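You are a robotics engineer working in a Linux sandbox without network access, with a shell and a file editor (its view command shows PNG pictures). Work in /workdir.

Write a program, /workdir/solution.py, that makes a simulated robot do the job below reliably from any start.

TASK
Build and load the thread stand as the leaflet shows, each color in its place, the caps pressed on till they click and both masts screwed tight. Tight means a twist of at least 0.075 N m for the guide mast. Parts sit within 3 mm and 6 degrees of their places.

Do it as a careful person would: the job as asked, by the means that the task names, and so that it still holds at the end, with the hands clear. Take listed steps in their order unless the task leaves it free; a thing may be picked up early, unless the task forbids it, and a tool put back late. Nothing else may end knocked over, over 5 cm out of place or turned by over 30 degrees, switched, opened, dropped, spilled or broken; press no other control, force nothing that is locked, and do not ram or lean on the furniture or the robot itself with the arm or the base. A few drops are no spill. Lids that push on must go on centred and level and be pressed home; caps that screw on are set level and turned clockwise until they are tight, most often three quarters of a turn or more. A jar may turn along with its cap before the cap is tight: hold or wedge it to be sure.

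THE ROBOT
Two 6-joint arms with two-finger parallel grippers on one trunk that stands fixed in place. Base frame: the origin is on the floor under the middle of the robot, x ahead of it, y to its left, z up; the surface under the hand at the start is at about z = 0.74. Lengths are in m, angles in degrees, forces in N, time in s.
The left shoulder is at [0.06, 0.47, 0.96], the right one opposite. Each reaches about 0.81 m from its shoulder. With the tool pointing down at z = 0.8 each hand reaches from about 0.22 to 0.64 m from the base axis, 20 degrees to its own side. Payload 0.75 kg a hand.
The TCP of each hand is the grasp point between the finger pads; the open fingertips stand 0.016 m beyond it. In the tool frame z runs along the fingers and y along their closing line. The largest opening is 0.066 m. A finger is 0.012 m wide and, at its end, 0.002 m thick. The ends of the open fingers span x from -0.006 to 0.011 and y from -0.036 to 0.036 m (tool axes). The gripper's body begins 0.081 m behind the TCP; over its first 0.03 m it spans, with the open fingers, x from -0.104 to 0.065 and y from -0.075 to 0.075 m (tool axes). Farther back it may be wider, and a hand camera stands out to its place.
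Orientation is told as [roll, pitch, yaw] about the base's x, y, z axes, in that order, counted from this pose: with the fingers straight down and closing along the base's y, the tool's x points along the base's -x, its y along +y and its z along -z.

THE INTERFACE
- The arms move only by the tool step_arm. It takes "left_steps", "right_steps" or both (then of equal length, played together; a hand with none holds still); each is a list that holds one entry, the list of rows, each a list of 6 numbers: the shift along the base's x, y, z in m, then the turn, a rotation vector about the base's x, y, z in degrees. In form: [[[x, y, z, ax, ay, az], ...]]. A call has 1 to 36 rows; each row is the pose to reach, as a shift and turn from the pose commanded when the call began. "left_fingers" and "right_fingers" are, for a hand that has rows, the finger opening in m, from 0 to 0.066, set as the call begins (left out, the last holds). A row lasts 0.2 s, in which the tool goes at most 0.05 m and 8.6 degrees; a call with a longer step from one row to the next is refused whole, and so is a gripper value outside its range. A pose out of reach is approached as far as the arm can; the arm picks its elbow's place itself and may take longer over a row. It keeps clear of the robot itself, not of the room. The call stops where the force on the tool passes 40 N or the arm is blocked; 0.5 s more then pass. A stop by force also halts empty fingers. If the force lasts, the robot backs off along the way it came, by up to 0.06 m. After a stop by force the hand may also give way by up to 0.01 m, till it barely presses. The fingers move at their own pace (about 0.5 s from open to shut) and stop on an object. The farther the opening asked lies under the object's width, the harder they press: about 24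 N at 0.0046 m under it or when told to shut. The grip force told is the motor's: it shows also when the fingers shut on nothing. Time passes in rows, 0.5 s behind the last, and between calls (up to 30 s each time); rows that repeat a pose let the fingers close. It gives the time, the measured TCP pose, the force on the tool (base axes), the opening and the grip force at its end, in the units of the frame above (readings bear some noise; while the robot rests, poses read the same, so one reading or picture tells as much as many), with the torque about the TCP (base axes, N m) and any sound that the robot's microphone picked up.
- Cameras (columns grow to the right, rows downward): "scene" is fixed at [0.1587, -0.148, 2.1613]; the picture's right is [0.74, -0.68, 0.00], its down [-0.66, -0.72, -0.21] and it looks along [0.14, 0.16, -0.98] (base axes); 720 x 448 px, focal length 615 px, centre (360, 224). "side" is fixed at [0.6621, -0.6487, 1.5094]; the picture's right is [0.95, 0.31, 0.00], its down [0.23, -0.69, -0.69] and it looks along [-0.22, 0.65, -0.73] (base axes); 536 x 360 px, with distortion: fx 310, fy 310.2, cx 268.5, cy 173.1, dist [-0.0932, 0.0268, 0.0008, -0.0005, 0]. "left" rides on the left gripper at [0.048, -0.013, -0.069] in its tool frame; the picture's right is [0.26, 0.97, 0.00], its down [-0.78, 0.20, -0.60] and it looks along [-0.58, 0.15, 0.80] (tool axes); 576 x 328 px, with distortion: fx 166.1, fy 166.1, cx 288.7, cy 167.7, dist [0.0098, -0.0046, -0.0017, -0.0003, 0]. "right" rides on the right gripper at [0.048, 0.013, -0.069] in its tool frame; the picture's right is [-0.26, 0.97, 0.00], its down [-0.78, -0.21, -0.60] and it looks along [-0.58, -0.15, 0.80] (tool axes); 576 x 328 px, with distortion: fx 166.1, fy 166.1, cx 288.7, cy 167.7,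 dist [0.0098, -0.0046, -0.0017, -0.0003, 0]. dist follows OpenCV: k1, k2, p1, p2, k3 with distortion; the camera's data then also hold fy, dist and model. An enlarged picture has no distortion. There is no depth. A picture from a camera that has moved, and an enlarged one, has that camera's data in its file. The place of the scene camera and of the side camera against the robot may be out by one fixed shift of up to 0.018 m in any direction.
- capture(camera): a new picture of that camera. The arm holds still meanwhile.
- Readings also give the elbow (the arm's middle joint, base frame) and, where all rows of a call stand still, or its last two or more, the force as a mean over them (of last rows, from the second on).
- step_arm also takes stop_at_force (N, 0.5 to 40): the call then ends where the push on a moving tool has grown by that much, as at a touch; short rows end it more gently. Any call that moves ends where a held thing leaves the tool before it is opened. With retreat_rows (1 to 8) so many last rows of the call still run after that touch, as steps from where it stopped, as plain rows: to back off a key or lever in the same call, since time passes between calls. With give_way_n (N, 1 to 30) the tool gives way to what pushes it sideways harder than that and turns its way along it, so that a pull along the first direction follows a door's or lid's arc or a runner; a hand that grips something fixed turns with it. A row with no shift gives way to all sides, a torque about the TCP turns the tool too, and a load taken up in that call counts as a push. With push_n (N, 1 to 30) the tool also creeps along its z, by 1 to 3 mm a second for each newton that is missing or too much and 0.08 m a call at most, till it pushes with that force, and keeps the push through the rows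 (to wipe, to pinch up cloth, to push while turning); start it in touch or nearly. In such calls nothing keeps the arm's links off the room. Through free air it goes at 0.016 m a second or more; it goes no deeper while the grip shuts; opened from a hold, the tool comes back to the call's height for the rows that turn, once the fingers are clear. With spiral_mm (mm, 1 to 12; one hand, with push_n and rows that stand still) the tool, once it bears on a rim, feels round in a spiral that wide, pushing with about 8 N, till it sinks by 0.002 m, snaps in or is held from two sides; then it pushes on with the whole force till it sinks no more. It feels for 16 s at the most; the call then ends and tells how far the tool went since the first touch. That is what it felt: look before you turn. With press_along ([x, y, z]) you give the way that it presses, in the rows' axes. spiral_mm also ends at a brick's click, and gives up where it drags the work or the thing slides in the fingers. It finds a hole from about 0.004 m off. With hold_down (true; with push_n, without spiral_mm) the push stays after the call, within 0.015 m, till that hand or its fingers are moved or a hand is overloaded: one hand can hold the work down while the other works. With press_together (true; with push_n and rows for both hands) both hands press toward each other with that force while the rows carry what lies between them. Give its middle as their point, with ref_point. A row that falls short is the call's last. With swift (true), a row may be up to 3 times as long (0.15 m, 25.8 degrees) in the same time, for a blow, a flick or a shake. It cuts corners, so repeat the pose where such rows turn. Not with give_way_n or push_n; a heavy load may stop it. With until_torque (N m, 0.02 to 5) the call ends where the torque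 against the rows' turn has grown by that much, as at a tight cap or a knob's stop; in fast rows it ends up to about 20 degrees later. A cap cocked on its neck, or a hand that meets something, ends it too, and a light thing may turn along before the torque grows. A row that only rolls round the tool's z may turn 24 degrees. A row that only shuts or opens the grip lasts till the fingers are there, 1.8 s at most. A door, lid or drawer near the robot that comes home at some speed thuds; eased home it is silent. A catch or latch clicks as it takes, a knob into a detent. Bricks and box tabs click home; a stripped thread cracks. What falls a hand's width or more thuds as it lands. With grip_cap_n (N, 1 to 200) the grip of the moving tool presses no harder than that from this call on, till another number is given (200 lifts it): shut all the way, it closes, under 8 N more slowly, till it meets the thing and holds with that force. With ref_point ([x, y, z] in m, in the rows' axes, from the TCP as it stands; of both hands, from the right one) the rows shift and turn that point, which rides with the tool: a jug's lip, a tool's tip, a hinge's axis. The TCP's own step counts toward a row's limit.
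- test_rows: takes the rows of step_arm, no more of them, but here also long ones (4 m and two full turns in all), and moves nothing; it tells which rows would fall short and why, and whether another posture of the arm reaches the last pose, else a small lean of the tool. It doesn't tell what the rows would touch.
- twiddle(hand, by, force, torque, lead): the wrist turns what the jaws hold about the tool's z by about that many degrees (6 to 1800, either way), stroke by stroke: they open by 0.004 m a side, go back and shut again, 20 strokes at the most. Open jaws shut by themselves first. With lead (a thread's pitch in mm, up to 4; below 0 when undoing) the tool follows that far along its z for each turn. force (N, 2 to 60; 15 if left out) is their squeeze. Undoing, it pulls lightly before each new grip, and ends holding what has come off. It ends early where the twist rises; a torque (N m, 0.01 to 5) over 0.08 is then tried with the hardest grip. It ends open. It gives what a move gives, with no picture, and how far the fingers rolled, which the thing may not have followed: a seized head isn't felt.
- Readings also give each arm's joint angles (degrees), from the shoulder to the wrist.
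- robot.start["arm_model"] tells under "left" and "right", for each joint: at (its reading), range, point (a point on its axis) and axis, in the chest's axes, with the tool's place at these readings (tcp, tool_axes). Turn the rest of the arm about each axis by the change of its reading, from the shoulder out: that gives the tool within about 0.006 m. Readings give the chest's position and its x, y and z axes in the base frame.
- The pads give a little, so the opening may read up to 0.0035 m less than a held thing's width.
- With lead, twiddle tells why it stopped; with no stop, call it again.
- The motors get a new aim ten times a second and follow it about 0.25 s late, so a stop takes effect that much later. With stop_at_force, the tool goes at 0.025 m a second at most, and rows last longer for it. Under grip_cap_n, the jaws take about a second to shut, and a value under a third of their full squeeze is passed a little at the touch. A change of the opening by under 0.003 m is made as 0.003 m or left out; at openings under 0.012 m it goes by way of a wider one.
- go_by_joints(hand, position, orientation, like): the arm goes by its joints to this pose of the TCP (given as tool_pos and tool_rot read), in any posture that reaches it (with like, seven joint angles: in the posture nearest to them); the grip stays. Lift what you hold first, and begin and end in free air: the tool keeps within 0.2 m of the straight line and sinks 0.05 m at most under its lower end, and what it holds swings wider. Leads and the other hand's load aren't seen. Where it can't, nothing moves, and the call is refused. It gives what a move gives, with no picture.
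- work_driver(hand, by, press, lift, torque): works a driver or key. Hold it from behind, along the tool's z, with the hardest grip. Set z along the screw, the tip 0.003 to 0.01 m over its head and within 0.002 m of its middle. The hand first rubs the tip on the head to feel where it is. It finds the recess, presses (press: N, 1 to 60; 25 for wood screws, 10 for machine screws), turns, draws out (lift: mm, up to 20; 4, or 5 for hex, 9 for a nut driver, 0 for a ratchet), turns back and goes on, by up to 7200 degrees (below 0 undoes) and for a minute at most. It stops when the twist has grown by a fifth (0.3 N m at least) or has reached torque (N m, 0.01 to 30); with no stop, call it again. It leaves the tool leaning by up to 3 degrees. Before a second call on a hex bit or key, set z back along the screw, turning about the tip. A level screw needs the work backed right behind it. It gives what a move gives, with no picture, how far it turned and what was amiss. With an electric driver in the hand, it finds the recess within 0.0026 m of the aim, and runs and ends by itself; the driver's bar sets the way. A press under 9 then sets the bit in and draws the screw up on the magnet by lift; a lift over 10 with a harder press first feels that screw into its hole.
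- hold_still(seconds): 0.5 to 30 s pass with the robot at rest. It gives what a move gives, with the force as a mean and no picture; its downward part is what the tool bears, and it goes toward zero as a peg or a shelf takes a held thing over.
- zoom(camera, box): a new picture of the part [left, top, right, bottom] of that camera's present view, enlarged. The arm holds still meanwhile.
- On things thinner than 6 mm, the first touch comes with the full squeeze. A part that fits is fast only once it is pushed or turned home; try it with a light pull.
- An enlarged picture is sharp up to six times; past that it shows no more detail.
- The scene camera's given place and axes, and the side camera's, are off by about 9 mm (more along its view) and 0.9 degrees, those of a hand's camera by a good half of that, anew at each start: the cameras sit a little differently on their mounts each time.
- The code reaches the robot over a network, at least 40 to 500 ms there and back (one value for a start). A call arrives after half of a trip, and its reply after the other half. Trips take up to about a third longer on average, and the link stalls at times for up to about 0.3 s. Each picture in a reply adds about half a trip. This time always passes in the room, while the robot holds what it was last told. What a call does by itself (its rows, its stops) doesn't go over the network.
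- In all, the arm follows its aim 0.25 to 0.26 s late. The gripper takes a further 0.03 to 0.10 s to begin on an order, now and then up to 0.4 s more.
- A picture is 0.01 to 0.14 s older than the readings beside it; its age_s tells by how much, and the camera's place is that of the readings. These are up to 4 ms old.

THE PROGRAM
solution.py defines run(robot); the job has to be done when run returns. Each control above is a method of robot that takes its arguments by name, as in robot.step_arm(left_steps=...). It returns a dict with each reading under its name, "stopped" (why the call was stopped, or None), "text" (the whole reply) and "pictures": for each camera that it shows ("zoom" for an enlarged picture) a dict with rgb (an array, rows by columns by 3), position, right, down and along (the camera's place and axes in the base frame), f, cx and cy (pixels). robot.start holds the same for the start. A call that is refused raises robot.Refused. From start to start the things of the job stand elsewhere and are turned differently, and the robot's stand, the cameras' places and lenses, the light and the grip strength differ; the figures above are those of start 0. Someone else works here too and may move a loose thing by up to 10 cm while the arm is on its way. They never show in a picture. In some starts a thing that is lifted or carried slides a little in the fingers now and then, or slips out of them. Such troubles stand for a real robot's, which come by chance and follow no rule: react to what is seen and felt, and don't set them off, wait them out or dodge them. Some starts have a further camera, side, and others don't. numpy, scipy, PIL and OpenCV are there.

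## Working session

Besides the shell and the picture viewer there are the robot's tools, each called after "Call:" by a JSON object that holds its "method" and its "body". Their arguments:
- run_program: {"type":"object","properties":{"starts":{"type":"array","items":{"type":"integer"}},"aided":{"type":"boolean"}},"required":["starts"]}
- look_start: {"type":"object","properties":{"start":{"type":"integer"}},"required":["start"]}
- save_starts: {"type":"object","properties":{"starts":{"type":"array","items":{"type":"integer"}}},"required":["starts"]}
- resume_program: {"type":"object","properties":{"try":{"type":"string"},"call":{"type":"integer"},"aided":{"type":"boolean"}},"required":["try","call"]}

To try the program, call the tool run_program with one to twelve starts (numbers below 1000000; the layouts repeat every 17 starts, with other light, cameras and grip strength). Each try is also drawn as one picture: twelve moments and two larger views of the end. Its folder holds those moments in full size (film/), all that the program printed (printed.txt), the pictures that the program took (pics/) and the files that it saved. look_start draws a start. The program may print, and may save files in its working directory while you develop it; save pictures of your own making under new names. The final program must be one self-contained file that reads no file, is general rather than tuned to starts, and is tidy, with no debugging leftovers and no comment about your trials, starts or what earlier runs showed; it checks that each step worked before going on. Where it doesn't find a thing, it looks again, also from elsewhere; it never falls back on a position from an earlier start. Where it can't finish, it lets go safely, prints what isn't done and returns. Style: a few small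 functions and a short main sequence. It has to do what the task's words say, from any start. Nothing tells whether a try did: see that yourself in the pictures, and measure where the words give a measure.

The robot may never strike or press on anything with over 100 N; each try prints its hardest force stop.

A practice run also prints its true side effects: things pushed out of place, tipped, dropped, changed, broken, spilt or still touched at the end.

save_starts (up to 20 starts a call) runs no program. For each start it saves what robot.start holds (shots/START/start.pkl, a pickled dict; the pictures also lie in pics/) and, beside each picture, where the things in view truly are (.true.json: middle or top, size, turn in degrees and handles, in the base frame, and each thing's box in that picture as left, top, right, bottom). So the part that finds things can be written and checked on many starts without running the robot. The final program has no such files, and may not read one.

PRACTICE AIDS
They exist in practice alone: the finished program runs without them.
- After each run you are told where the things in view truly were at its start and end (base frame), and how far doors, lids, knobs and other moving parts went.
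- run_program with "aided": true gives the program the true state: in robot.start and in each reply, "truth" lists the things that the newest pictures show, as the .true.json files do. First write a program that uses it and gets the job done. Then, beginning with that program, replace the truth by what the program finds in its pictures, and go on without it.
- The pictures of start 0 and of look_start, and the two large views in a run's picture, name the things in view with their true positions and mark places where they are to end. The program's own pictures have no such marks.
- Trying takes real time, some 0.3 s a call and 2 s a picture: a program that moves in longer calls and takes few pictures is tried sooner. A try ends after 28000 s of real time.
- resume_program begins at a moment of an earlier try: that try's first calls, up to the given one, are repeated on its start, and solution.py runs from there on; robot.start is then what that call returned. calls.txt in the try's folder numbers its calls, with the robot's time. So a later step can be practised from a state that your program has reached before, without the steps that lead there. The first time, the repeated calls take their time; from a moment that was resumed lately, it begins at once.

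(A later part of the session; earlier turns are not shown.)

View /workdir/runs/051_start176/film.png

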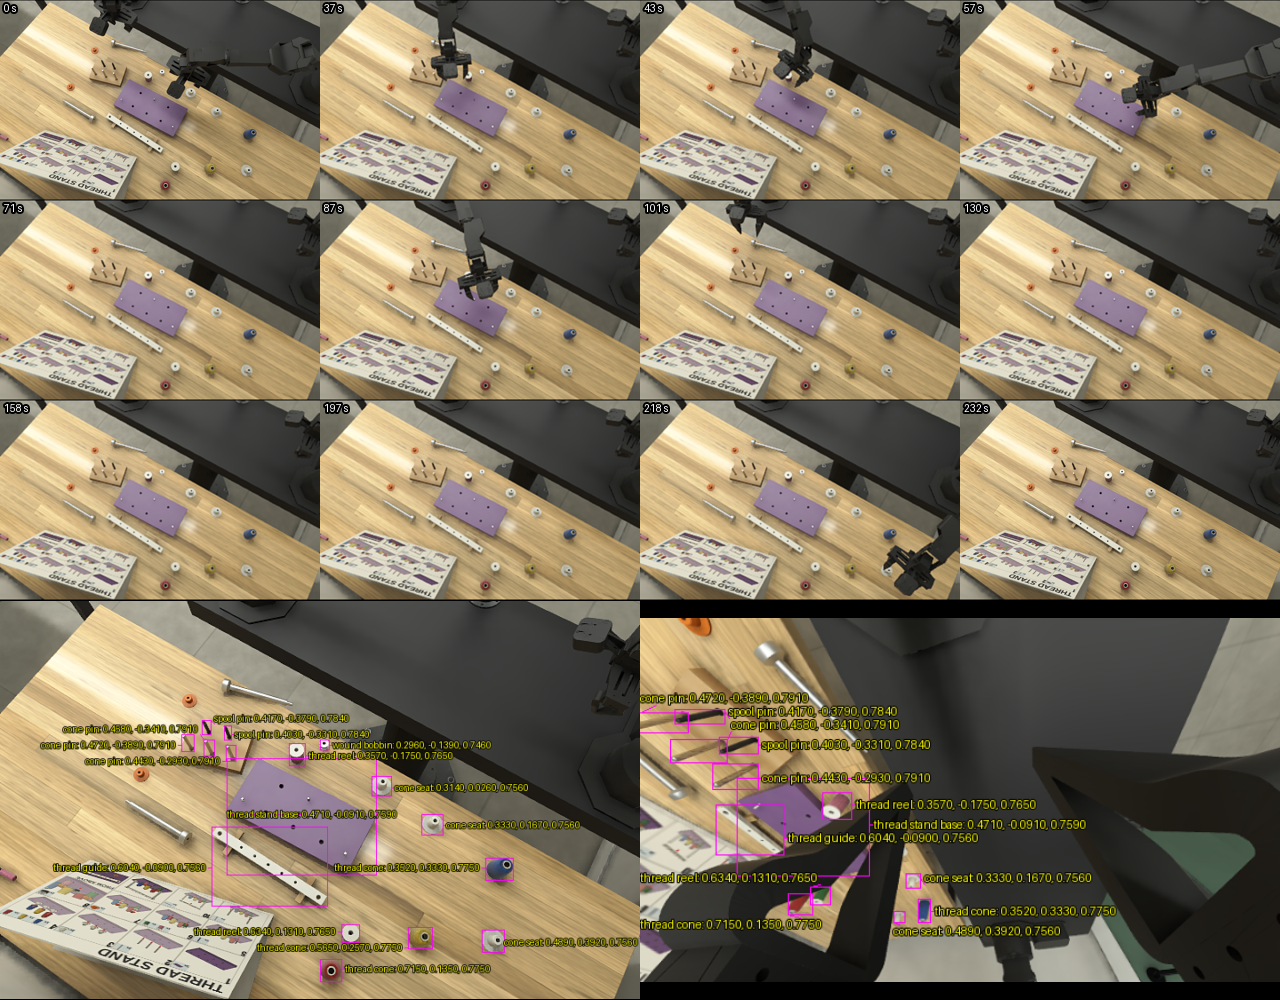

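```bash
cd /workdir && wc -l src/* && cat src/66_survey* && cat src/68_look*
```

```text
  221 src/10_geometry.py
   51 src/20_parts.py
   70 src/30_kinematics.py
  165 src/40_vision.py
  216 src/50_world.py
  125 src/60_robot.py
  110 src/65_motion.py
  222 src/66_survey.py
  173 src/68_look.py
  178 src/70_plan.py
  149 src/75_handle.py
   76 src/77_fasten.py
  211 src/80_job.py
 1967 total

# ---------------------------------------------------------------- finding things from above

CELL, CELLS, CORNER = 2 * MM, (380, 720), np.array([0.2, -0.72])
# For each kind, in the order in which they are sought: how many lie on the table, how their colour stands out,
# and the least score that counts as finding one.
Sought = namedtuple('Sought', 'count cue least')
SOUGHT = {'base': Sought(1, 'large', 0.92), 'leaflet': Sought(1, 'large', 0.9), 'guide': Sought(1, 'pale', 1.05),
          'block': Sought(1, None, 0.8), 'cap': Sought(2, 'orange', 1.0), 'cone': Sought(3, 'odd', 0.92),
          'seat': Sought(3, 'pale', 0.95), 'reel': Sought(2, 'pale', 0.95), 'mast': Sought(2, 'pale', 0.88),
          'bobbin': Sought(1, 'pale', 1.0), 'cone pin': Sought(0, 'new', 0.85), 'spool pin': Sought(0, 'new', 0.85)}
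# A place that a search turns up: its score, the merit of the outline there, its middle in the camera's frame, and
# what is needed to fit it once more.
Finding = namedtuple('Finding', 'score merit middle pose near view')


def mosaic(rig, camera):
    """A camera's whole view at three times its resolution."""
    lens = rig.lens[camera]
    whole = {key: 3 * lens[key] for key in ('f', 'cx', 'cy')}
    height, width = lens['rgb'].shape[:2]
    rgb = np.zeros((3 * height, 3 * width, 3), np.uint8)
    for i, j in np.ndindex(3, 3):
        corners = [max(i * width // 3 - 2, 0), max(j * height // 3 - 2, 0),
                   min((i + 1) * width // 3 + 2, width), min((j + 1) * height // 3 + 2, height)]
        tile = rig.robot.zoom(camera=camera, box=corners)['pictures']['zoom']
        k = whole['f'] / tile['f']
        M = np.c_[k * np.eye(2), [whole[c] - 0.5 - k * (tile[c] - 0.5) for c in ('cx', 'cy')]]
        cv2.warpAffine(tile['rgb'], M, rgb.shape[1::-1], rgb, borderMode=cv2.BORDER_TRANSPARENT)
    return view_of(camera, {**whole, 'rgb': rgb})


def resting(kind, known=None):
    """The poses in which a thing may rest on the table, with its middle over the origin.

    One that was known in a pose before may have fallen since, or else has about kept its way.
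    """
    shape, floor = SHAPES[kind], TABLE + (kind == 'guide') * REST_TOP * MM / (1 if known is None else 2)
    span, step = {'leaflet': 40, 'guide': 90}.get(kind, 180) * DEG, 4 * MM / shape.radius
    yaws = np.arange(-span, span, step)
    if kind in ROUND:
        lying = min((about(1, a * DEG) for a in np.arange(90, 135, 0.5)),
                    key=lambda R: R[2] @ shape.middle - (shape.points @ R[2]).min())
        ways = [np.eye(3)] * (kind != 'mast' or known is not None)
        ways += [about(2, yaw) @ lying for yaw in yaws if kind == 'mast' or known is not None]
    elif known is None or kind == 'guide':
        ways = [about(2, yaw) for yaw in yaws]
    else:
        ways = [about(2, yaw_of(known) + yaw) for yaw in yaws if abs(yaw) < 50 * DEG]
    return [frame([*-(R @ shape.middle)[:2], floor - (shape.points @ R[2]).min()], R) for R in ways]


class Scan:
    """Slides the shapes of things over the table, as one view shows it."""

    def __init__(self, view, world):
        self.world = world
        self.view = View(view.camera, cv2.pyrDown(view.rgb), view.f / 2, view.centre / 2)
        hue = np.uint8(np.clip(self.view.hue() * 200 + 128, 1, 255))
        middle = self.sample(hue, TABLE)[75:250, 110:610]
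        wood = np.median(middle[middle.all(2)] if middle.any() else np.vstack(hue), 0)
        around = np.dstack([cv2.medianBlur(h, 61) for h in cv2.split(hue)])
        change = hue - np.float32(around)
        colours = {'large': norm(hue - wood, axis=2), 'odd': norm(change, axis=2), 'orange': change[..., 0]}
        earlier = world.backdrop if view.camera == 'scene' else None
        colours['new'] = colours['odd'] if earlier is None else 2 * norm(self.view.lab - earlier, axis=2) - 8
        self.cues = {name: np.uint8(np.clip(2 * strength, 0, 64)) for name, strength in colours.items()}
        self.cues['pale'] = cv2.subtract(self.cues['odd'], self.cues['orange'])
        self.cues.update({'not ' + name: 64 - self.cues[name] for name in ('large', 'odd', 'new')})
        tensor, axes = edge_tensor(self.view.lab, 1), self.back()[:2, :2]
        for way, a in enumerate(np.arange(12) * np.pi / 12):
            self.cues[way] = np.uint8(np.minimum(across(tensor, np.float32(unit(axes @ [-np.sin(a), np.cos(a)]))), 8) * 8)
        self.free = np.ones(hue.shape[:2], np.uint8)

    def back(self):
        return inv(self.world.camera(self.view.camera))

    def sample(self, image, height):
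        """The image as it falls on the grid at this height."""
        K = np.c_[np.eye(3, 2) * self.view.f, np.r_[self.view.centre, 1]]
        H = K @ self.back()[:3] @ np.c_[[0, CELL, 0, 0], [CELL, 0, 0, 0], np.r_[CORNER, height, 1]]
        before = np.add.outer(np.arange(CELLS[0]) * H[2, 1], np.arange(CELLS[1]) * H[2, 0]) + H[2, 2] > 0
        return (cv2.warpPerspective(image, H, CELLS[::-1], flags=cv2.INTER_NEAREST | cv2.WARP_INVERSE_MAP).T * before.T).T

    def cover(self, shape, pose):
        """Leaves out what a known thing accounts for."""
        for points in shape.surfaces:
            seen = put(self.back() @ pose, points)
            if (seen[:, 2] > 0.01).any():
                hull = cv2.convexHull(self.view.pixels(seen[seen[:, 2] > 0.01]).astype(np.int32))
                cv2.fillConvexPoly(self.free, hull, 0)
                cv2.polylines(self.free, [hull], True, 0, 2)

    def is_free(self, shape, pose):
        uv = self.view.pixels(put(self.back() @ pose, shape.points))
        u, v = uv[self.view.shows(uv)].astype(int).T
        return len(u) > 0 and self.free[v, u].mean() > 0.6

    def table(self):
        """Points of the table's top, well within its edges."""
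        wood = cv2.morphologyEx(np.uint8(self.sample(self.cues['not large'], TABLE) > 26), cv2.MORPH_OPEN, np.ones((9, 9)))
        _, labels, stats, _ = cv2.connectedComponentsWithStats(wood)
        hull = cv2.convexHull(cv2.findNonZero(np.uint8(labels == 1 + stats[1:, 4].argmax())))
        inner = cv2.erode(cv2.fillConvexPoly(0 * wood, hull, 1), np.ones((41, 41)), borderValue=0)
        return np.insert(CORNER + np.argwhere(inner[::20, ::20]) * 20 * CELL, 2, TABLE, 1)

    def candidates(self, kind, rests, count):
        """Merit and pose of the best few places for a thing that lies in one of the poses rests."""
        free = self.free * (SOUGHT[kind].cue != 'new' or cv2.dilate(self.cues['new'], np.ones((3, 3))) > 16)

        @lru_cache(80)
        def layer(cue, height):
            return np.uint16(self.sample(self.cues[cue] * ('not' in str(cue) or free), height))

        (nx, ny), best, which = CELLS, np.zeros(CELLS, np.uint16), np.zeros(CELLS, int)
        for i, rest in enumerate(rests):
            merit, tests = np.zeros_like(best), probes(kind, rest)
            for (x, y, z), cue in tests:
                dx, dy = round(x / CELL), round(y / CELL)
                merit[max(-dx, 0):nx - max(dx, 0), max(-dy, 0):ny - max(dy, 0)] += \
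                    layer(cue, round(z / 0.008) * 0.008)[max(dx, 0):nx + min(dx, 0), max(dy, 0):ny + min(dy, 0)]
            np.putmask(which, merit > best, i)
            np.maximum(best, merit, best)
        peaks = np.argwhere((best == cv2.dilate(best, np.ones((13, 13)))) & (best > 0))
        peaks = peaks[np.argsort(best[tuple(peaks.T)])[::-1][:count]]
        return [(best[i, j] / len(tests) / 64, frame([*CORNER + np.array([i, j]) * CELL, 0]) @ rests[which[i, j]])
                for i, j in peaks]


def probes(kind, rest):
    """Points of a thing in this pose, each with what shows there from above: an edge's way, the thing or the ground."""
    shape, cue = SHAPES[kind], SOUGHT[kind].cue
    some = lambda rows, count: np.random.default_rng(0).choice(rows[rows[:, 2] < TABLE + 0.1], count)
    points, tangents = shape.edges(put(inv(rest), 9 * UP), 3 * MM)
    points, tangents = put(rest, points), tangents @ rest[:3, :3].T
    ways = np.round(np.arctan2(tangents[:, 1], tangents[:, 0]) / np.pi * 12) % 12
    tests = [(p[:3], p[3]) for p in some(np.c_[points, ways], 70)]
    if cue:
        tests += [(p, cue) for p in some(put(rest, shape.points * ([0.6, 0.6, 1] if kind in ROUND else 1)), 40)]
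    if kind in ('mast', 'leaflet', 'cone pin', 'spool pin'):
        beside = np.vstack([points + 5 * MM * np.cross(tangents, side * UP) for side in (1, -1)])
        beside = beside[shape.distance(put(inv(rest), beside)) > 4 * MM]
        tests += [(p, 'not ' + cue.replace('pale', 'odd')) for p in some(beside, 30)]
    return tests


def on_top(world, camera, shape, pose):
    """The pose, lifted along the line of sight if that meets the base or the block before the table."""
    foot = np.r_[put(pose, shape.middle)[:2], TABLE]
    way = world.camera(camera)[:3, 3] - foot
    for below, top in zip(world.all('base') + world.all('block'), (BASE_TOP, BLOCK_TOP)):
        lift = way * (top * MM / way[2])
        if not world.is_lost(below) and (abs(put(inv(world.pose(below)), foot + lift)[:2]) < below.shape.half[:2]).all():
            return frame(lift) @ pose
    return pose


def has_fallen(kind, pose):
    return kind != 'mast' and not is_standing(pose)


def examine(world, view, kind, pose):
    """The fit near a rough pose, and the covariance that was searched. What has fallen beside a thing may lean on it."""
    shape, C, hiders = SHAPES[kind], inv(world.camera(view.camera)) @ pose, world.hiders(view.camera)
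    near, wide = [covariance(deviations, inv(pose) @ frame(put(pose, shape.middle)))
                  for deviations in (spread(3, 20 if kind == 'base' else 3, 1, 1.5), spread(4, 4, 12, 6))]
    level = fit(view, shape, C, near, hiders)
    if has_fallen(kind, pose) and clearance(put(pose, shape.points) + 10 * MM * UP, obstacles(world)) < 9 * MM:
        leant = fit(view, shape, C, wide, hiders)
        if leant.merit > 1.25 * level.merit:
            return leant, wide
    return level, near


def findings(world, scan, view, kind, rests, count):
    """The best few places for a thing of this kind, each in the pose that fits best there, the surest first."""
    shape, found = SHAPES[kind], []
    for standing in (True, False):
        for merit, pose in scan.candidates(kind, [rest for rest in rests if is_standing(rest) == standing], count):
            pose = on_top(world, view.camera, shape, pose)
            part = view.around(put(scan.back() @ pose, shape.points))
            best, near = examine(world, part, kind, pose)
            middle = put(scan.back() @ pose @ twist(best.x), shape.middle)
            found.append(Finding(merit + best.share / 2, best.merit, middle, pose, near, part))
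    level = world.camera(view.camera)[:2, :3]
    rivals = lambda f, g: norm(level @ (f.middle - g.middle)) < 15 * MM and is_standing(f.pose) != is_standing(g.pose)
    found = [f for f in found if all(g.merit < f.merit for g in found if rivals(f, g))]
    trace('scan', kind, '|' + ','.join('%.0f%s' % (100 * f.score, '' if is_standing(f.pose) or kind == 'mast' else 'L') for f in found))  # DEV
    return sorted(found, key=lambda f: -f.score)


def claim(world, scan, kind, finding):
    """Puts the nearest lost thing of the kind at the finding, unless a known thing accounts for that."""
    shape, first = SHAPES[kind], world.table is None
    shift = put(inv(scan.back()), finding.middle) - put(finding.pose, shape.middle)
    pose = frame(shift * [1, 1, 0]) @ finding.pose
    if world.lost(kind) and scan.is_free(shape, pose):
        thing = min(world.lost(kind), key=lambda t: norm((t.pose - pose)[:2, 3]))
        height, tilt = (8, 6) if kind in ROUND and not first else (5, 2) if kind in SHINY else (0.2, 0.1)
        world.reset(thing, pose)
        world.loosen(thing, world.doubt(thing, spread(100, height, tilt, 20)))
        world.see(finding.view, thing, 0, near=finding.near)
        scan.cover(shape, world.pose(thing))


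def sweep(world, view):
    """Seeks the lost things in the view, the plainest first."""
    scan, first = Scan(view, world), world.table is None
    for hand in SIDE:
        scan.cover(world.hand_shape(hand), world.tool(hand))
    for thing in world.things:
        if not world.is_lost(thing) and thing.kind not in ('base', 'block', 'rests'):
            scan.cover(thing.shape, world.pose(thing))
    for margin, (kind, sought) in product((0.24, 0.12, 0), SOUGHT.items()):
        lost = world.lost(kind)
        if lost:
            rests = resting(kind, None if first else lost[0].pose)
            for finding in findings(world, scan, view, kind, rests, 2 * len(lost) + 3):
                if finding.score > sought.least + margin:
                    claim(world, scan, kind, finding)
    if first:
        world.table, world.backdrop = put(scan.back(), scan.table()), scan.view.lab


# ---------------------------------------------------------------- looking

HUES = {'cone': {'red': (0.8, 0.6), 'yellow': (0, 1), 'blue': (0.2, -1)}, 'reel': {'green': (-0.6, 0.8), 'pink': (0.9, 0.4)}}


def points_of(world, *things):
    return np.vstack([put(world.pose(t), t.shape.points) for t in things])


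def swung(world, thing, angle, shift=0.0):
    """The doubt whether a held thing has swung or shifted between the pads."""
    tool = world.tool(thing.carrier)
    return world.doubt(thing, np.array([shift, 0, shift, 0, angle, 0]), put(tool, PAD), tool)


def slips(world, thing):
    """How a thing may have moved unseen: a little in a hand or in its place, or else along the table."""
    if thing.carrier in SIDE:
        return world.doubt(thing, spread(0.1, 1.5, 0)) + swung(world, thing, 1 * DEG, 0.7 * MM)
    if thing.carrier:
        return world.doubt(thing, spread(0.5, 0.3 if thing.done else 2, 1.5))
    deviations = spread(4, 2, 4, 4) if has_fallen(thing.kind, thing.pose) else spread(4, 0.2, 0.1, 1.5)
    return world.doubt(thing, deviations, put(world.pose(thing), thing.shape.middle))


def slides(world, thing, swing):
    """The moves that a held thing may have made: down between the fingers, and by up to swing round their closing line.

    One that was pushed round may also have gone up; a mast may always have swung, by its weight.
    """
    pose, pad = world.pose(thing), world.tool(thing.carrier) @ frame(PAD)
    down = (pad[:3, 1] * pad[2, 1] - UP) * MM
    most = 60 if thing.kind == 'mast' else swing
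    return [inv(pose) @ pad @ frame(R=about(1, angle * DEG)) @ inv(pad) @ frame(down * drop) @ pose
            for drop in np.arange(-12 if swing else 0, 29, 2) for angle in np.arange(-most, most + 1, 3)]


def turn_round(world, view, thing):
    """Settles which way round a thing lies that looks much the same both ways."""
    middle = frame(put(world.pose(thing), thing.shape.middle))
    move = inv(world.pose(thing)) @ middle @ frame(R=about(2, np.pi)) @ inv(middle) @ world.pose(thing)
    world.rethink(view, thing, [move], 4 * slips(world, thing), 1.1)


def find(world, view, thing, still=False, swing=0):
    """Whether the thing shows where it should, or where it may have slipped to; None if too much of it is hidden."""
    least = 0.35 if thing.kind in SHINY or thing.carrier in SIDE else 0.52
    if thing.carrier in SIDE and view.camera in SIDE:
        world.rethink(view, thing, slides(world, thing, swing), slips(world, thing), 1.25)
    sizes = [0] if still else [1] if thing.carrier else [1, 2.5]
    if any(world.see(view, thing, least, size ** 2 * slips(world, thing)) for size in sizes):
        return True
    return None if world.is_hidden(view, thing) else False


def look(rig, camera, things, points=None, margin=12 * MM, still=None, swing=0):
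    """Takes a picture of the things, or of these points, and tells for each thing whether it was found."""
    view = rig.picture(camera, points_of(rig.world, *things) if points is None else points, margin)
    return [find(rig.world, view, thing, thing is still, swing) for thing in things]


def overlook(rig, hand, point, swing=0.0):
    """Brings the hand's camera to where it has the point before it, if it can from the side swing."""
    world, body = rig.world, hand_shape(OPEN).points
    for share, tilt, height in product((1, 0.5, 0), (25, 35, 10, 45, 55, -5), (0.14, 0.2, 0.26)):
        R = leaning(bearing(hand, point) + share * swing, tilt * DEG)
        T = frame(point + R[:, 2] * height / R[2, 2], R)
        q = world.joints(hand, T)
        if joint_room(q) > 4 * DEG and clearance(arm_points(world, hand, q, body), obstacles(world)) > 0.03:
            return reach(rig, hand, T, 0, OPEN)
    raise Failed(f'the {hand} camera finds no place to look from')


def free_hand(world, point):
    """The empty hand that is nearest to the point."""
    return min(SIDE.keys() - {t.carrier for t in world.things}, key=lambda hand: norm(SHOULDER[hand] - point))


def visit(rig, thing):
    """Looks at a thing from nearby, from other sides if need be; gives the view in which it was found, if any."""
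    world = rig.world
    point = put(world.pose(thing), thing.shape.middle) - thing.shape.half.min() * UP
    hand = free_hand(world, point)
    for swing in (0, 50, -50):
        overlook(rig, hand, point, swing * DEG)
        view = rig.picture(hand, points_of(world, thing), 25 * MM)
        if not thing.carrier and all(t.carrier is not thing for t in world.things):
            turn_round(world, view, thing)
        if find(world, view, thing):
            return view


def survey(rig):
    """Sees from above which things have left their places, and seeks them and all other lost things."""
    world = rig.world
    for hand in SIDE:
        park(rig, hand)
    view = mosaic(rig, 'scene')
    for thing in world.things:
        if not thing.carrier and thing.kind not in ('rests', 'leaflet') and not world.is_lost(thing):
            if find(world, view.around(put(inv(world.camera('scene')), points_of(world, thing))), thing) is False:
                world.lose(thing)
    sweep(world, view)


def search(rig, thing):
    """Seeks a lost thing with the hands' cameras: where it last was, then all over the table."""
    world = rig.world
    for spot in [thing.pose[:2, 3], *product((0.4, 0.6), (-0.35, -0.1, 0.1, 0.35))]:
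        point = np.r_[spot, TABLE + 0.06]
        if world.is_lost(thing):
            with suppress(Failed):
                overlook(rig, free_hand(world, point), point)
                sweep(world, mosaic(rig, free_hand(world, point)))
    if world.is_lost(thing):
        raise Failed(f'the {thing} was not found')


def is_double(world, thing):
    """Whether another thing of its kind is taken to be in the same place."""
    return any(t is not thing and norm((world.pose(t) - world.pose(thing))[:3, 3]) < 12 * MM for t in world.all(thing.kind))


def locate(rig, thing):
    """Gives a view of the thing from nearby. If it doesn't show where it should, it is sought from above, then closely."""
    for attempt in range(4):
        search(rig, thing)
        view = visit(rig, thing)
        if view and not is_double(rig.world, thing):
            return view
        rig.world.lose(thing)
        if attempt == 0:
            survey(rig)
    raise Failed(f'the {thing} was not found')


def calibrate(rig, hand):
    """Learns the errors of an arm and its camera from views of its fingers and of the base."""
    world, tips_seen, views = rig.world, False, 0
    base = world.all('base')[0]
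    for swing in (0, 50, -45, 20, -20, 60):
        overlook(rig, hand, put(world.pose(base), base.shape.middle) + [0, 0.05 * SIDE[hand], 0], SIDE[hand] * swing * DEG)
        if not tips_seen:
            tips = finger_edges(world.width[hand])
            tips_seen = world.observe(rig.picture(hand, put(world.tool(hand), tips.points), 12 * MM), tips, hand, (), 0.6)
        if look(rig, hand, [base], margin=40 * MM)[0]:
            views += 1
        else:
            locate(rig, base)
        if tips_seen and views >= 3:
            return
    raise Failed(f'the {hand} camera does not find its fingers or the base')


def hue_of(rig, thing):
    """The colour of the thread on the side of a cone or reel."""
    world, view = rig.world, locate(rig, thing)
    C = inv(world.camera(view.camera)) @ world.pose(thing)
    side = thing.shape.points[abs(thing.shape.points[:, 2] - 25 * MM) < 15 * MM]
    uv = view.pixels(put(C, side[~thing.shape.hides(inv(C)[:3, 3], side, -1 * MM)]))
    return np.median(view.hue()[tuple(uv[view.shows(uv)].astype(int).T[::-1])], 0)


def tell_colours(rig, kind):
    """Looks at the loose cones or reels; those that were taken for one another change places in the estimate."""
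    things = [t for t in rig.world.all(kind) if not t.carrier]
    hues = [unit(hue_of(rig, thing)) for thing in things]
    trace('hue', kind, np.array(hues).ravel())  # DEV
    owners = max(permutations(things), key=lambda order: sum(hue @ HUES[kind][t.colour] for hue, t in zip(hues, order)))
    for owner, place in zip(owners, [(t.pose, t.at) for t in things]):
        owner.pose, owner.at = place
```

```bash
cd /workdir && cat src/80_job*
```

```text
# ---------------------------------------------------------------- the job

def fell_into_place(rig, thing, site):
    """Whether a dropped thing went into its site, or back to where it came from; if not, it is lost."""
    world, last = rig.world, rig.world.pose(thing)
    for pose, carrier in ((inv(world.pose(site.host)) @ site.pose(world), site.host), thing.home):
        if carrier and norm((world.pose(carrier) @ pose - last)[:2, 3]) < 0.08:
            world.reset(thing, pose, carrier)
            world.loosen(thing, world.doubt(thing, spread(0.5, 3, 1.5)))
            if visit(rig, thing):
                return True
    world.reset(thing, last)
    world.lose(thing)
    return False


def here(world, thing):
    return Site(None, world.pose(thing)[:2, 3] / MM, 0, 0)


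def set_down(rig, thing):
    """Puts a held thing down at the nearest free stop."""
    planner, near = Planner(rig.world, thing), here(rig.world, thing)
    for stop in chain(planner.stops(near, False), planner.stops(near, True)):
        for hold in planner.putting(planner.starts(), stop):
            lower(rig, thing, hold, stop)
            return let_go(rig, hold.hand, thing, stop)


def recover(rig, thing, site):
    """Finds out where things are, and opens the empty hands. What can't be made out in a hand is put down first."""
    world, opening = rig.world, GRIPS[thing.kind][2] * MM
    if thing.carrier in SIDE and rig.fingers(thing.carrier, 0) > 3 * MM:
        world.loosen(thing, 9 * slips(world, thing))
        if look(rig, thing.carrier, [thing], swing=60)[0] is False:
            set_down(rig, thing)
    elif thing.carrier in SIDE and fell_into_place(rig, thing, site):
        return
    for hand in SIDE:
        if thing.carrier != hand and world.width[hand] < opening - 3 * MM:
            rig.fingers(hand, opening)
    survey(rig)
    locate(rig, thing.carrier if thing.carrier in world.all('block') else world.all('base')[0])
    if thing.carrier not in SIDE:
        locate(rig, thing)
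    if thing.colour and not thing.carrier:
        tell_colours(rig, thing.kind)
    if not Planner(world, thing).starts():
        make_room(rig, thing)


def advance(rig, thing, site, fasten):
    """Takes the thing up, or puts it in its site or at a stop on the way there. Tells whether it is done."""
    world = rig.world
    if site.host and sits(world, thing, site) and not fasten:
        return True
    engaged = fasten and is_engaged(world, thing, site)
    hold, goal = Planner(world, thing).next_leg(site, engaged)
    trace('== leg', thing, hold.hand, 'cost %.1f' % hold.cost, 'goal' if goal is site else 'stop', 'held' if thing.carrier in SIDE else '', 't%.0f' % rig.reading['clock'])  # DEV
    if thing.carrier in SIDE:
        lower(rig, thing, hold, goal)
    else:
        take(rig, thing, hold)
        if not engaged:
            rise(rig, hold.hand, 35 * MM)
            look(rig, hold.hand, [thing])
            return False
    if fasten and goal is site:
        fasten(rig, hold.hand, thing, site)
    let_go(rig, hold.hand, thing, goal)
    return goal is site


def bring(rig, thing, site, fasten=None):
    """Gets the thing into its site, and tries again in another way after a mishap."""
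    rig.sounds, mishaps, lately = '', 0, False
    for _ in range(20):
        try:
            if lately:
                recover(rig, thing, site)
            lately = False
            if advance(rig, thing, site, fasten):
                return
        except Failed as trouble:
            thing.failures += [rig.world.tool(hand) for hand in SIDE]
            mishaps, lately = mishaps + 1, True
            if mishaps > 6:
                raise
            print(f'Trying again, as {trouble}.')
    raise Failed(f'the {thing} does not get to its place')


def lay_aside(rig, planner, ends, near):
    """Brings the planner's thing to a stop near a site, from which one of the holds ends can take it on."""
    world, thing = rig.world, planner.thing
    stops = planner.stops(near, not is_standing(world.pose(thing)))
    legs = list(planner.detours(Planner(world, thing).starts(), ends, stops, np.inf))
    if legs:
        bring(rig, thing, min(legs, key=lambda leg: leg[0])[2])


def make_room(rig, thing):
    """Lays aside the nearest loose part, if that may be what keeps the hands from the thing."""
    world, pose = rig.world, rig.world.pose(thing)
    gaps = {t: thing.shape.distance(put(inv(pose), points_of(world, t))).min() for t in world.things
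            if t.kind in GRIPS and not t.carrier and t is not thing}
    if gaps and min(gaps.values()) < 0.08:
        other, radius = min(gaps, key=gaps.get), thing.shape.radius / MM + 50
        room = Shape(Lathe([(radius, -30), (radius, 60)])), frame(put(pose, thing.shape.middle))
        ends = grips(other.kind, not is_standing(other.pose))
        lay_aside(rig, Planner(world, other, [room]), ends, here(world, other))


def clear_way(rig, guide, site):
    """Lays the guide down elsewhere if the masts would bar the way to it."""
    world, every = rig.world, grips('guide', False)
    masts = [(Shape(Lathe([(15, 0), (15, 180)])), Site(site.host, xy, 0, BASE_TOP).pose(world)) for xy in MAST_STUDS]
    later = Planner(world, guide, masts)
    if not later.easiest(every, world.pose(guide)):
        lay_aside(rig, later, later.fitting(every, site, 8), site)


def prepare(rig):
    """Finds all things, learns the arms' errors and tells the colours."""
    world = rig.world
    for kind, sought in SOUGHT.items():
        for colour in HUES.get(kind, [None] * sought.count):
            world.add(kind, frame([0.5, 0, -9])).colour = colour
    survey(rig)
    search(rig, world.all('base')[0])
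    for hand in ('right', 'left'):
        calibrate(rig, hand)
    for thing in world.things:
        if thing.kind in ('base', 'block', 'mast') or (world.is_lost(thing) and thing.kind != 'leaflet'):
            locate(rig, thing)
    world.add('rests', world.pose(world.all('guide')[0]))
    for kind, holes in BLOCK_HOLES.items():
        for xy in holes:
            pin = world.add(kind, frame(np.r_[xy, 6] * MM), world.all('block')[0])
            world.loosen(pin, world.doubt(pin, spread(1, 0.5, 2)))
    for kind in HUES:
        tell_colours(rig, kind)


def fill(rig, kind, sites, colours=None, fasten=None):
    """Brings a thing of the kind to each site, beginning with the site that is farthest from where they lie."""
    world, placed = rig.world, {}
    if colours:
        tell_colours(rig, kind)
    middle = np.mean([world.pose(t)[:2, 3] for t in world.all(kind)], 0)
    for i in np.argsort([-norm(site.pose(world)[:2, 3] - middle) for site in sites]):
        choice = [t for t in world.all(kind) if not t.done and (not colours or t.colour == colours[i])]
        placed[i] = min(choice, key=lambda t: norm(offset(world, t, sites[i])))
        bring(rig, placed[i], sites[i], fasten)
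        placed[i].done = True
    return [placed[i] for i in range(len(sites))]


def build(rig):
    base = rig.world.all('base')[0]
    pins = fill(rig, 'cone pin', [Site(base, xy, BASE_TOP, PIN_FOOT) for xy in CONE_HOLES])
    fill(rig, 'seat', [Site(pin, (0, 0), 90, BASE_TOP - PIN_FOOT) for pin in pins])
    fill(rig, 'cone', [Site(pin, (0, 0), 90, 17.5) for pin in pins], ('red', 'yellow', 'blue'))
    pins = fill(rig, 'spool pin', [Site(base, xy, BASE_TOP, PIN_FOOT) for xy in SPOOL_HOLES])
    fill(rig, 'reel', [Site(pin, (0, 0), 76, BASE_TOP - PIN_FOOT) for pin in pins], ('green', 'pink'))
    fill(rig, 'cap', [Site(pin, (0, 0), 76, 65, 3) for pin in pins], fasten=click_on)
    fill(rig, 'bobbin', [Site(base, BOBBIN_STUD, 39.5, BASE_TOP, 8)])
    checkpoint(rig, 'masts')  # DEV
    top = Site(base, (35, 0), 196, 182)
    clear_way(rig, rig.world.all('guide')[0], top)
    fill(rig, 'mast', [Site(base, xy, 35, BASE_TOP, 5) for xy in MAST_STUDS], fasten=screw)
    checkpoint(rig, 'guide')  # DEV
    fill(rig, 'guide', [top])


def inspect(rig):
    """Sees from above that the uppermost parts are all still in their places."""
    world = rig.world
    for hand in SIDE:
        park(rig, hand)
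    things = [t for t in world.things if t.kind in ('base', 'cone', 'cap', 'bobbin', 'guide')]
    gone = [t for t, found in zip(things, look(rig, 'scene', things)) if found is False]
    for thing in gone:
        thing.done = False
    if gone:
        raise Failed('not all has stayed in its place')


def withdraw(rig):
    """Empties the hands and draws them back."""
    for thing in rig.world.things:
        if thing.carrier in SIDE:
            with suppress(Failed):
                set_down(rig, thing)
    for hand in SIDE:
        with suppress(Failed):
            park(rig, hand)


def run(robot):
    rig = Rig(robot)
    try:
        prepare(rig)
        build(rig)
        inspect(rig)
    except Failed as trouble:
        undone = [str(t) for t in rig.world.things if t.kind in GRIPS and not t.done]
        print(f'Giving up, as {trouble}. Not in place: {", ".join(undone)}.')
    withdraw(rig)
```

```bash
cd /workdir && head -80 runs/051_start176/trace.txt | cut -c1-220; cat dev/sweep_all.py; cat /tmp/cmp.sh; cat dev/build.py
```

```text
#11 scan base |129,69,69,68,66
   see 1 #11 s base n429 sh 0.83 sur 1.1 d[0.3 0.1 12.7] r[0.4 -0.8 0.1]
#11 scan leaflet |121,105,102,103,101
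   see 2 #11 s leaflet n370 sh 0.81 sur 4.7 d[-1.1 -1.4 -17.9] r[0.3 0.8 -0.0]
#11 scan guide |140,108,100,88,99
   see 3 #11 s guide n257 sh 0.98 sur 2.2 d[-0.0 0.2 7.0] r[-0.1 1.5 -0.2]
#11 scan block |105,52,66,68,59
   see 4 #11 s block n176 sh 0.85 sur 1.2 d[0.0 -0.1 0.5] r[-0.3 -0.6 1.5]
#11 scan cap |127,127,97,73,67,73,74
   see 5 #11 s cap n79 sh 0.79 sur 0.4 d[0.2 0.4 -0.9] r[0.2 -0.2 0.0]
   see 6 #11 s cap n83 sh 0.74 sur 0.8 d[0.1 0.2 0.2] r[-0.1 -0.7 0.0]
#11 scan cone |139,131,127,91,90,83,84,85,67
   see 7 #11 s cone n122 sh 0.80 sur 0.6 d[0.3 0.0 2.0] r[0.1 -0.5 -0.0]
   see 8 #11 s cone n142 sh 0.75 sur 0.7 d[0.9 -0.4 2.7] r[0.2 -0.1 -0.0]
   see 9 #11 s cone n153 sh 0.75 sur 1.5 d[-0.3 0.6 -4.9] r[0.9 0.3 0.0]
#11 scan seat |133,131,126,78,72,67,63,66,44
   see 10 #11 s seat n106 sh 0.85 sur 0.5 d[0.3 0.1 1.4] r[0.4 0.1 0.0]
   see 11 #11 s seat n106 sh 0.81 sur 0.6 d[0.3 -0.3 2.0] r[0.2 -0.3 0.0]
   see 12 #11 s seat n106 sh 0.77 sur 0.3 d[0.4 0.1 0.3] r[0.2 0.1 -0.0]
#11 scan reel |143,122,72,53,52,53,45
   see 13 #11 s reel n98 sh 0.91 sur 2.8 d[-0.9 0.6 5.0] r[1.4 2.2 -0.0]
   see 14 #11 s reel n119 sh 0.73 sur 0.5 d[0.3 0.0 0.8] r[-0.1 -0.4 0.0]
#11 scan mast |101,101,71,70,70,69,71
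#11 scan bobbin |139,91,84,71,64
   see 15 #11 s bobbin n70 sh 0.84 sur 0.7 d[0.7 0.4 2.7] r[-0.1 -0.4 0.0]
#11 scan mast |102,87,71,71,69,69,70
   see 16 #11 s mast n148 sh 0.51 sur 2.1 d[4.0 -2.1 0.5] r[-1.4 -1.8 -0.0]
#11 scan mast |87,71,70,69,71
   see 17 #13 r finger n82 sh 0.99 sur 1.9 d[0.2 4.3 0.1] r[0.2 0.1 -0.7]
   see 18 #14 r base n251 sh 0.84 sur 0.9 d[-7.9 3.7 2.8] r[-0.4 -1.2 0.5]
   see 19 #16 r base n260 sh 0.78 sur 0.8 d[1.3 1.6 1.3] r[0.3 -0.6 0.3]
   see 20 #18 r base n267 sh 0.76 sur 0.5 d[0.2 1.1 0.0] r[-0.0 0.2 -0.1]
   see 21 #21 l finger n86 sh 1.00 sur 1.3 d[5.9 -1.6 -2.1] r[0.0 0.1 0.0]
   see 22 #22 l base n284 sh 0.84 sur 1.8 d[-3.7 3.4 -2.1] r[2.5 -3.3 -2.1]
   see 23 #24 l base n243 sh 0.77 sur 0.5 d[-0.5 -1.2 -0.3] r[-0.1 0.0 -0.0]
   see 24 #26 l base n264 sh 0.83 sur 0.9 d[-0.7 0.3 0.4] r[-0.0 0.3 -0.0]
   see 25 #29 r base n285 sh 0.79 sur 0.4 d[-0.1 0.1 0.1] r[0.1 -0.1 0.1]
   see 26 #31 r block n170 sh 0.63 sur 2.6 d[1.2 1.2 -3.2] r[-0.0 -0.3 0.2]
   see 27 #33 r mast n210 sh 0.78 sur 1.3 d[1.7 0.3 -1.5] r[1.2 0.2 -0.1]
#43 scan mast |49,40,40,41,38,65,53,53,53,63
#43 scan mast |49,40,40,41,38,65,53,53,53,63
#43 scan mast |49,40,40,41,38,65,53,53,53,63
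#53 scan mast |50,51,45,46,48,77,72,74,73,67
#53 scan mast |50,51,45,46,48,77,72,74,73,67
#53 scan mast |50,51,45,46,48,77,72,74,73,67
#63 scan mast |42,51,47,41,43,68,68,68,61,70
#63 scan mast |42,51,47,41,43,68,68,68,61,70
#63 scan mast |42,51,47,41,43,68,68,68,61,70
#74 scan mast |52,50,42,56,39,72,73,72,63,69
#74 scan mast |52,50,42,56,39,72,73,72,63,69
#74 scan mast |52,50,42,56,39,72,73,72,63,69
#84 scan mast |40,41,41,39,38,55,63,60,61,50
#84 scan mast |40,41,41,39,38,55,63,60,61,50
#84 scan mast |40,41,41,39,38,55,63,60,61,50
#95 scan mast |37,36,34,34,34,53,53,44,57,52
#95 scan mast |37,36,34,34,34,53,53,44,57,52
#95 scan mast |37,36,34,34,34,53,53,44,57,52
#105 scan mast |41,38,37,35,34,53,53,51,64,61
#105 scan mast |41,38,37,35,34,53,53,51,64,61
#105 scan mast |41,38,37,35,34,53,53,51,64,61
#116 scan mast |45,39,39,39,38,65,65,64,66,62
#116 scan mast |45,39,39,39,38,65,65,64,66,62
#116 scan mast |45,39,39,39,38,65,65,64,66,62
#126 scan mast |39,40,39,62,60,60,51,57
#126 scan mast |39,40,39,62,60,60,51,57
#126 scan mast |39,40,39,62,60,60,51,57
Giving up, as the mast was not found. Not in place: guide, cap, cap, red cone, yellow cone, blue cone, seat, seat, seat, green reel, pink reel, mast, mast, bobbin.
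"first sweep on every saved mosaic; keeps the state just before the masts are sought"
import sys, glob, os; sys.path.insert(0,'/workdir/dev')
from replay import *
core.TR['draw']=0
import io, contextlib
COUNTS={k:s.count for k,s in SOUGHT.items()}
def first(run):
    log=load(run)
    rig=Rig(Fake(unpack(log[0][2]))); w=rig.world
    for n,a,r in log[1:]:
        if n=='zoom' and a['camera']=='scene': break
        if 'left_tool_pos' in r: rig.take(r)
    v,C=mosaic_of(log)
    return rig,v
if __name__=='__main__':
    os.makedirs('/tmp/sw',exist_ok=True)
    for run in sys.argv[1:]:
        rig,v=first(run); w=rig.world
        out=io.StringIO(); t0=time.process_time()
        with contextlib.redirect_stdout(out):
            [w.add(k,frame([.5,0,-9])) for k,c in COUNTS.items() for _ in range(c)]; sweep(w,v); lost=[t for t in w.things if w.is_lost(t)]
        truth=pickle.load(open(f'/workdir/dev/sw_truth/{run}.pkl','rb')) if os.path.exists(f'/workdir/dev/sw_truth/{run}.pkl') else []
        bad=[]
        for k,p,c in truth:
            m=SHAPES[k].middle; uv=v.pixels(put(c,m))
            ok=[t for t in w.all(k) if t not in lost and norm(v.pixels(put(inv(w.camera('scene'))@w.pose(t),m))-uv)<(6 if k!='leaflet' else 40) and w.pose(t)[:3,2]@p[:3,2]>.98 and (k not in('base','block') or w.pose(t)[:3,0]@p[:3,0]>.98)]
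            if not ok: bad.append(k)
        sc={}
        for l in out.getvalue().splitlines():
            if 'scan' in l: k,x=l.split('scan ')[1].split(' |'); sc.setdefault(k,(sorted(int(y.rstrip('L')) for y in x.split(',') if y.strip())[::-1]+[0]*4))
        print(run,'lost',[str(t) for t in lost],'bad',bad,'%.0fs'%(time.process_time()-t0),len(w.table),' '.join('%s %d/%d'%(k[:4],x[COUNTS[k]-1],x[COUNTS[k]]) for k,x in sc.items()),flush=True)
        pickle.dump([(t.kind,w.pose(t),inv(w.camera('scene'))@w.pose(t)) for t in w.things if t not in lost],open(f'/tmp/sw/{run}.pkl','wb'))
        im=v.rgb.copy()
        for t in w.things:
            if t not in lost:
                for p in v.outline(t.shape,inv(w.camera('scene'))@w.pose(t),(),4)[1]: cv2.circle(im,tuple(int(c) for c in p),2,(0,255,0),-1)
        cv2.imwrite(f'/tmp/sw/{run}.jpg',topdown(View('scene',im,v.f,v.centre),w.camera('scene'),px=.002,x=(.9,.2),y=(.7,-.7))[...,::-1])
tag=$1
python dev/sw_all.py pins > /tmp/pins_$tag.txt 2>&1 &
python dev/sw_all.py rest > /tmp/rest_$tag.txt 2>&1; wait
cp /tmp/sw_pins.png /tmp/sw_pins_$tag.png; cp /tmp/sw_rest.png /tmp/sw_rest_$tag.png
import sys, glob, re
"build.py [test.py | final]: joins src/*.py into solution.py (and dev/core.py for offline use)"
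src = ''.join(open(f).read() for f in sorted(glob.glob('/workdir/src/*.py')))
arg = sys.argv[1] if len(sys.argv) > 1 else None
tr = open('/workdir/dev/trace.py').read()
open('/workdir/dev/core.py', 'w').write(src + tr)
if arg == 'final':
    out = ''.join(l for l in src.splitlines(True) if not l.rstrip().endswith('# DEV')).rstrip() + '\n'
    out = re.sub(r'\n{4,}', '\n\n\n', out)
elif arg == 'core':
    sys.exit()
else:
    out = src + tr + (open(arg).read() if arg else '') + '\nrun = spied(run)\n'
compile(out, 'solution.py', 'exec')
open('/workdir/solution.py', 'w').write(out)
print(len(out.splitlines()), 'lines')
```

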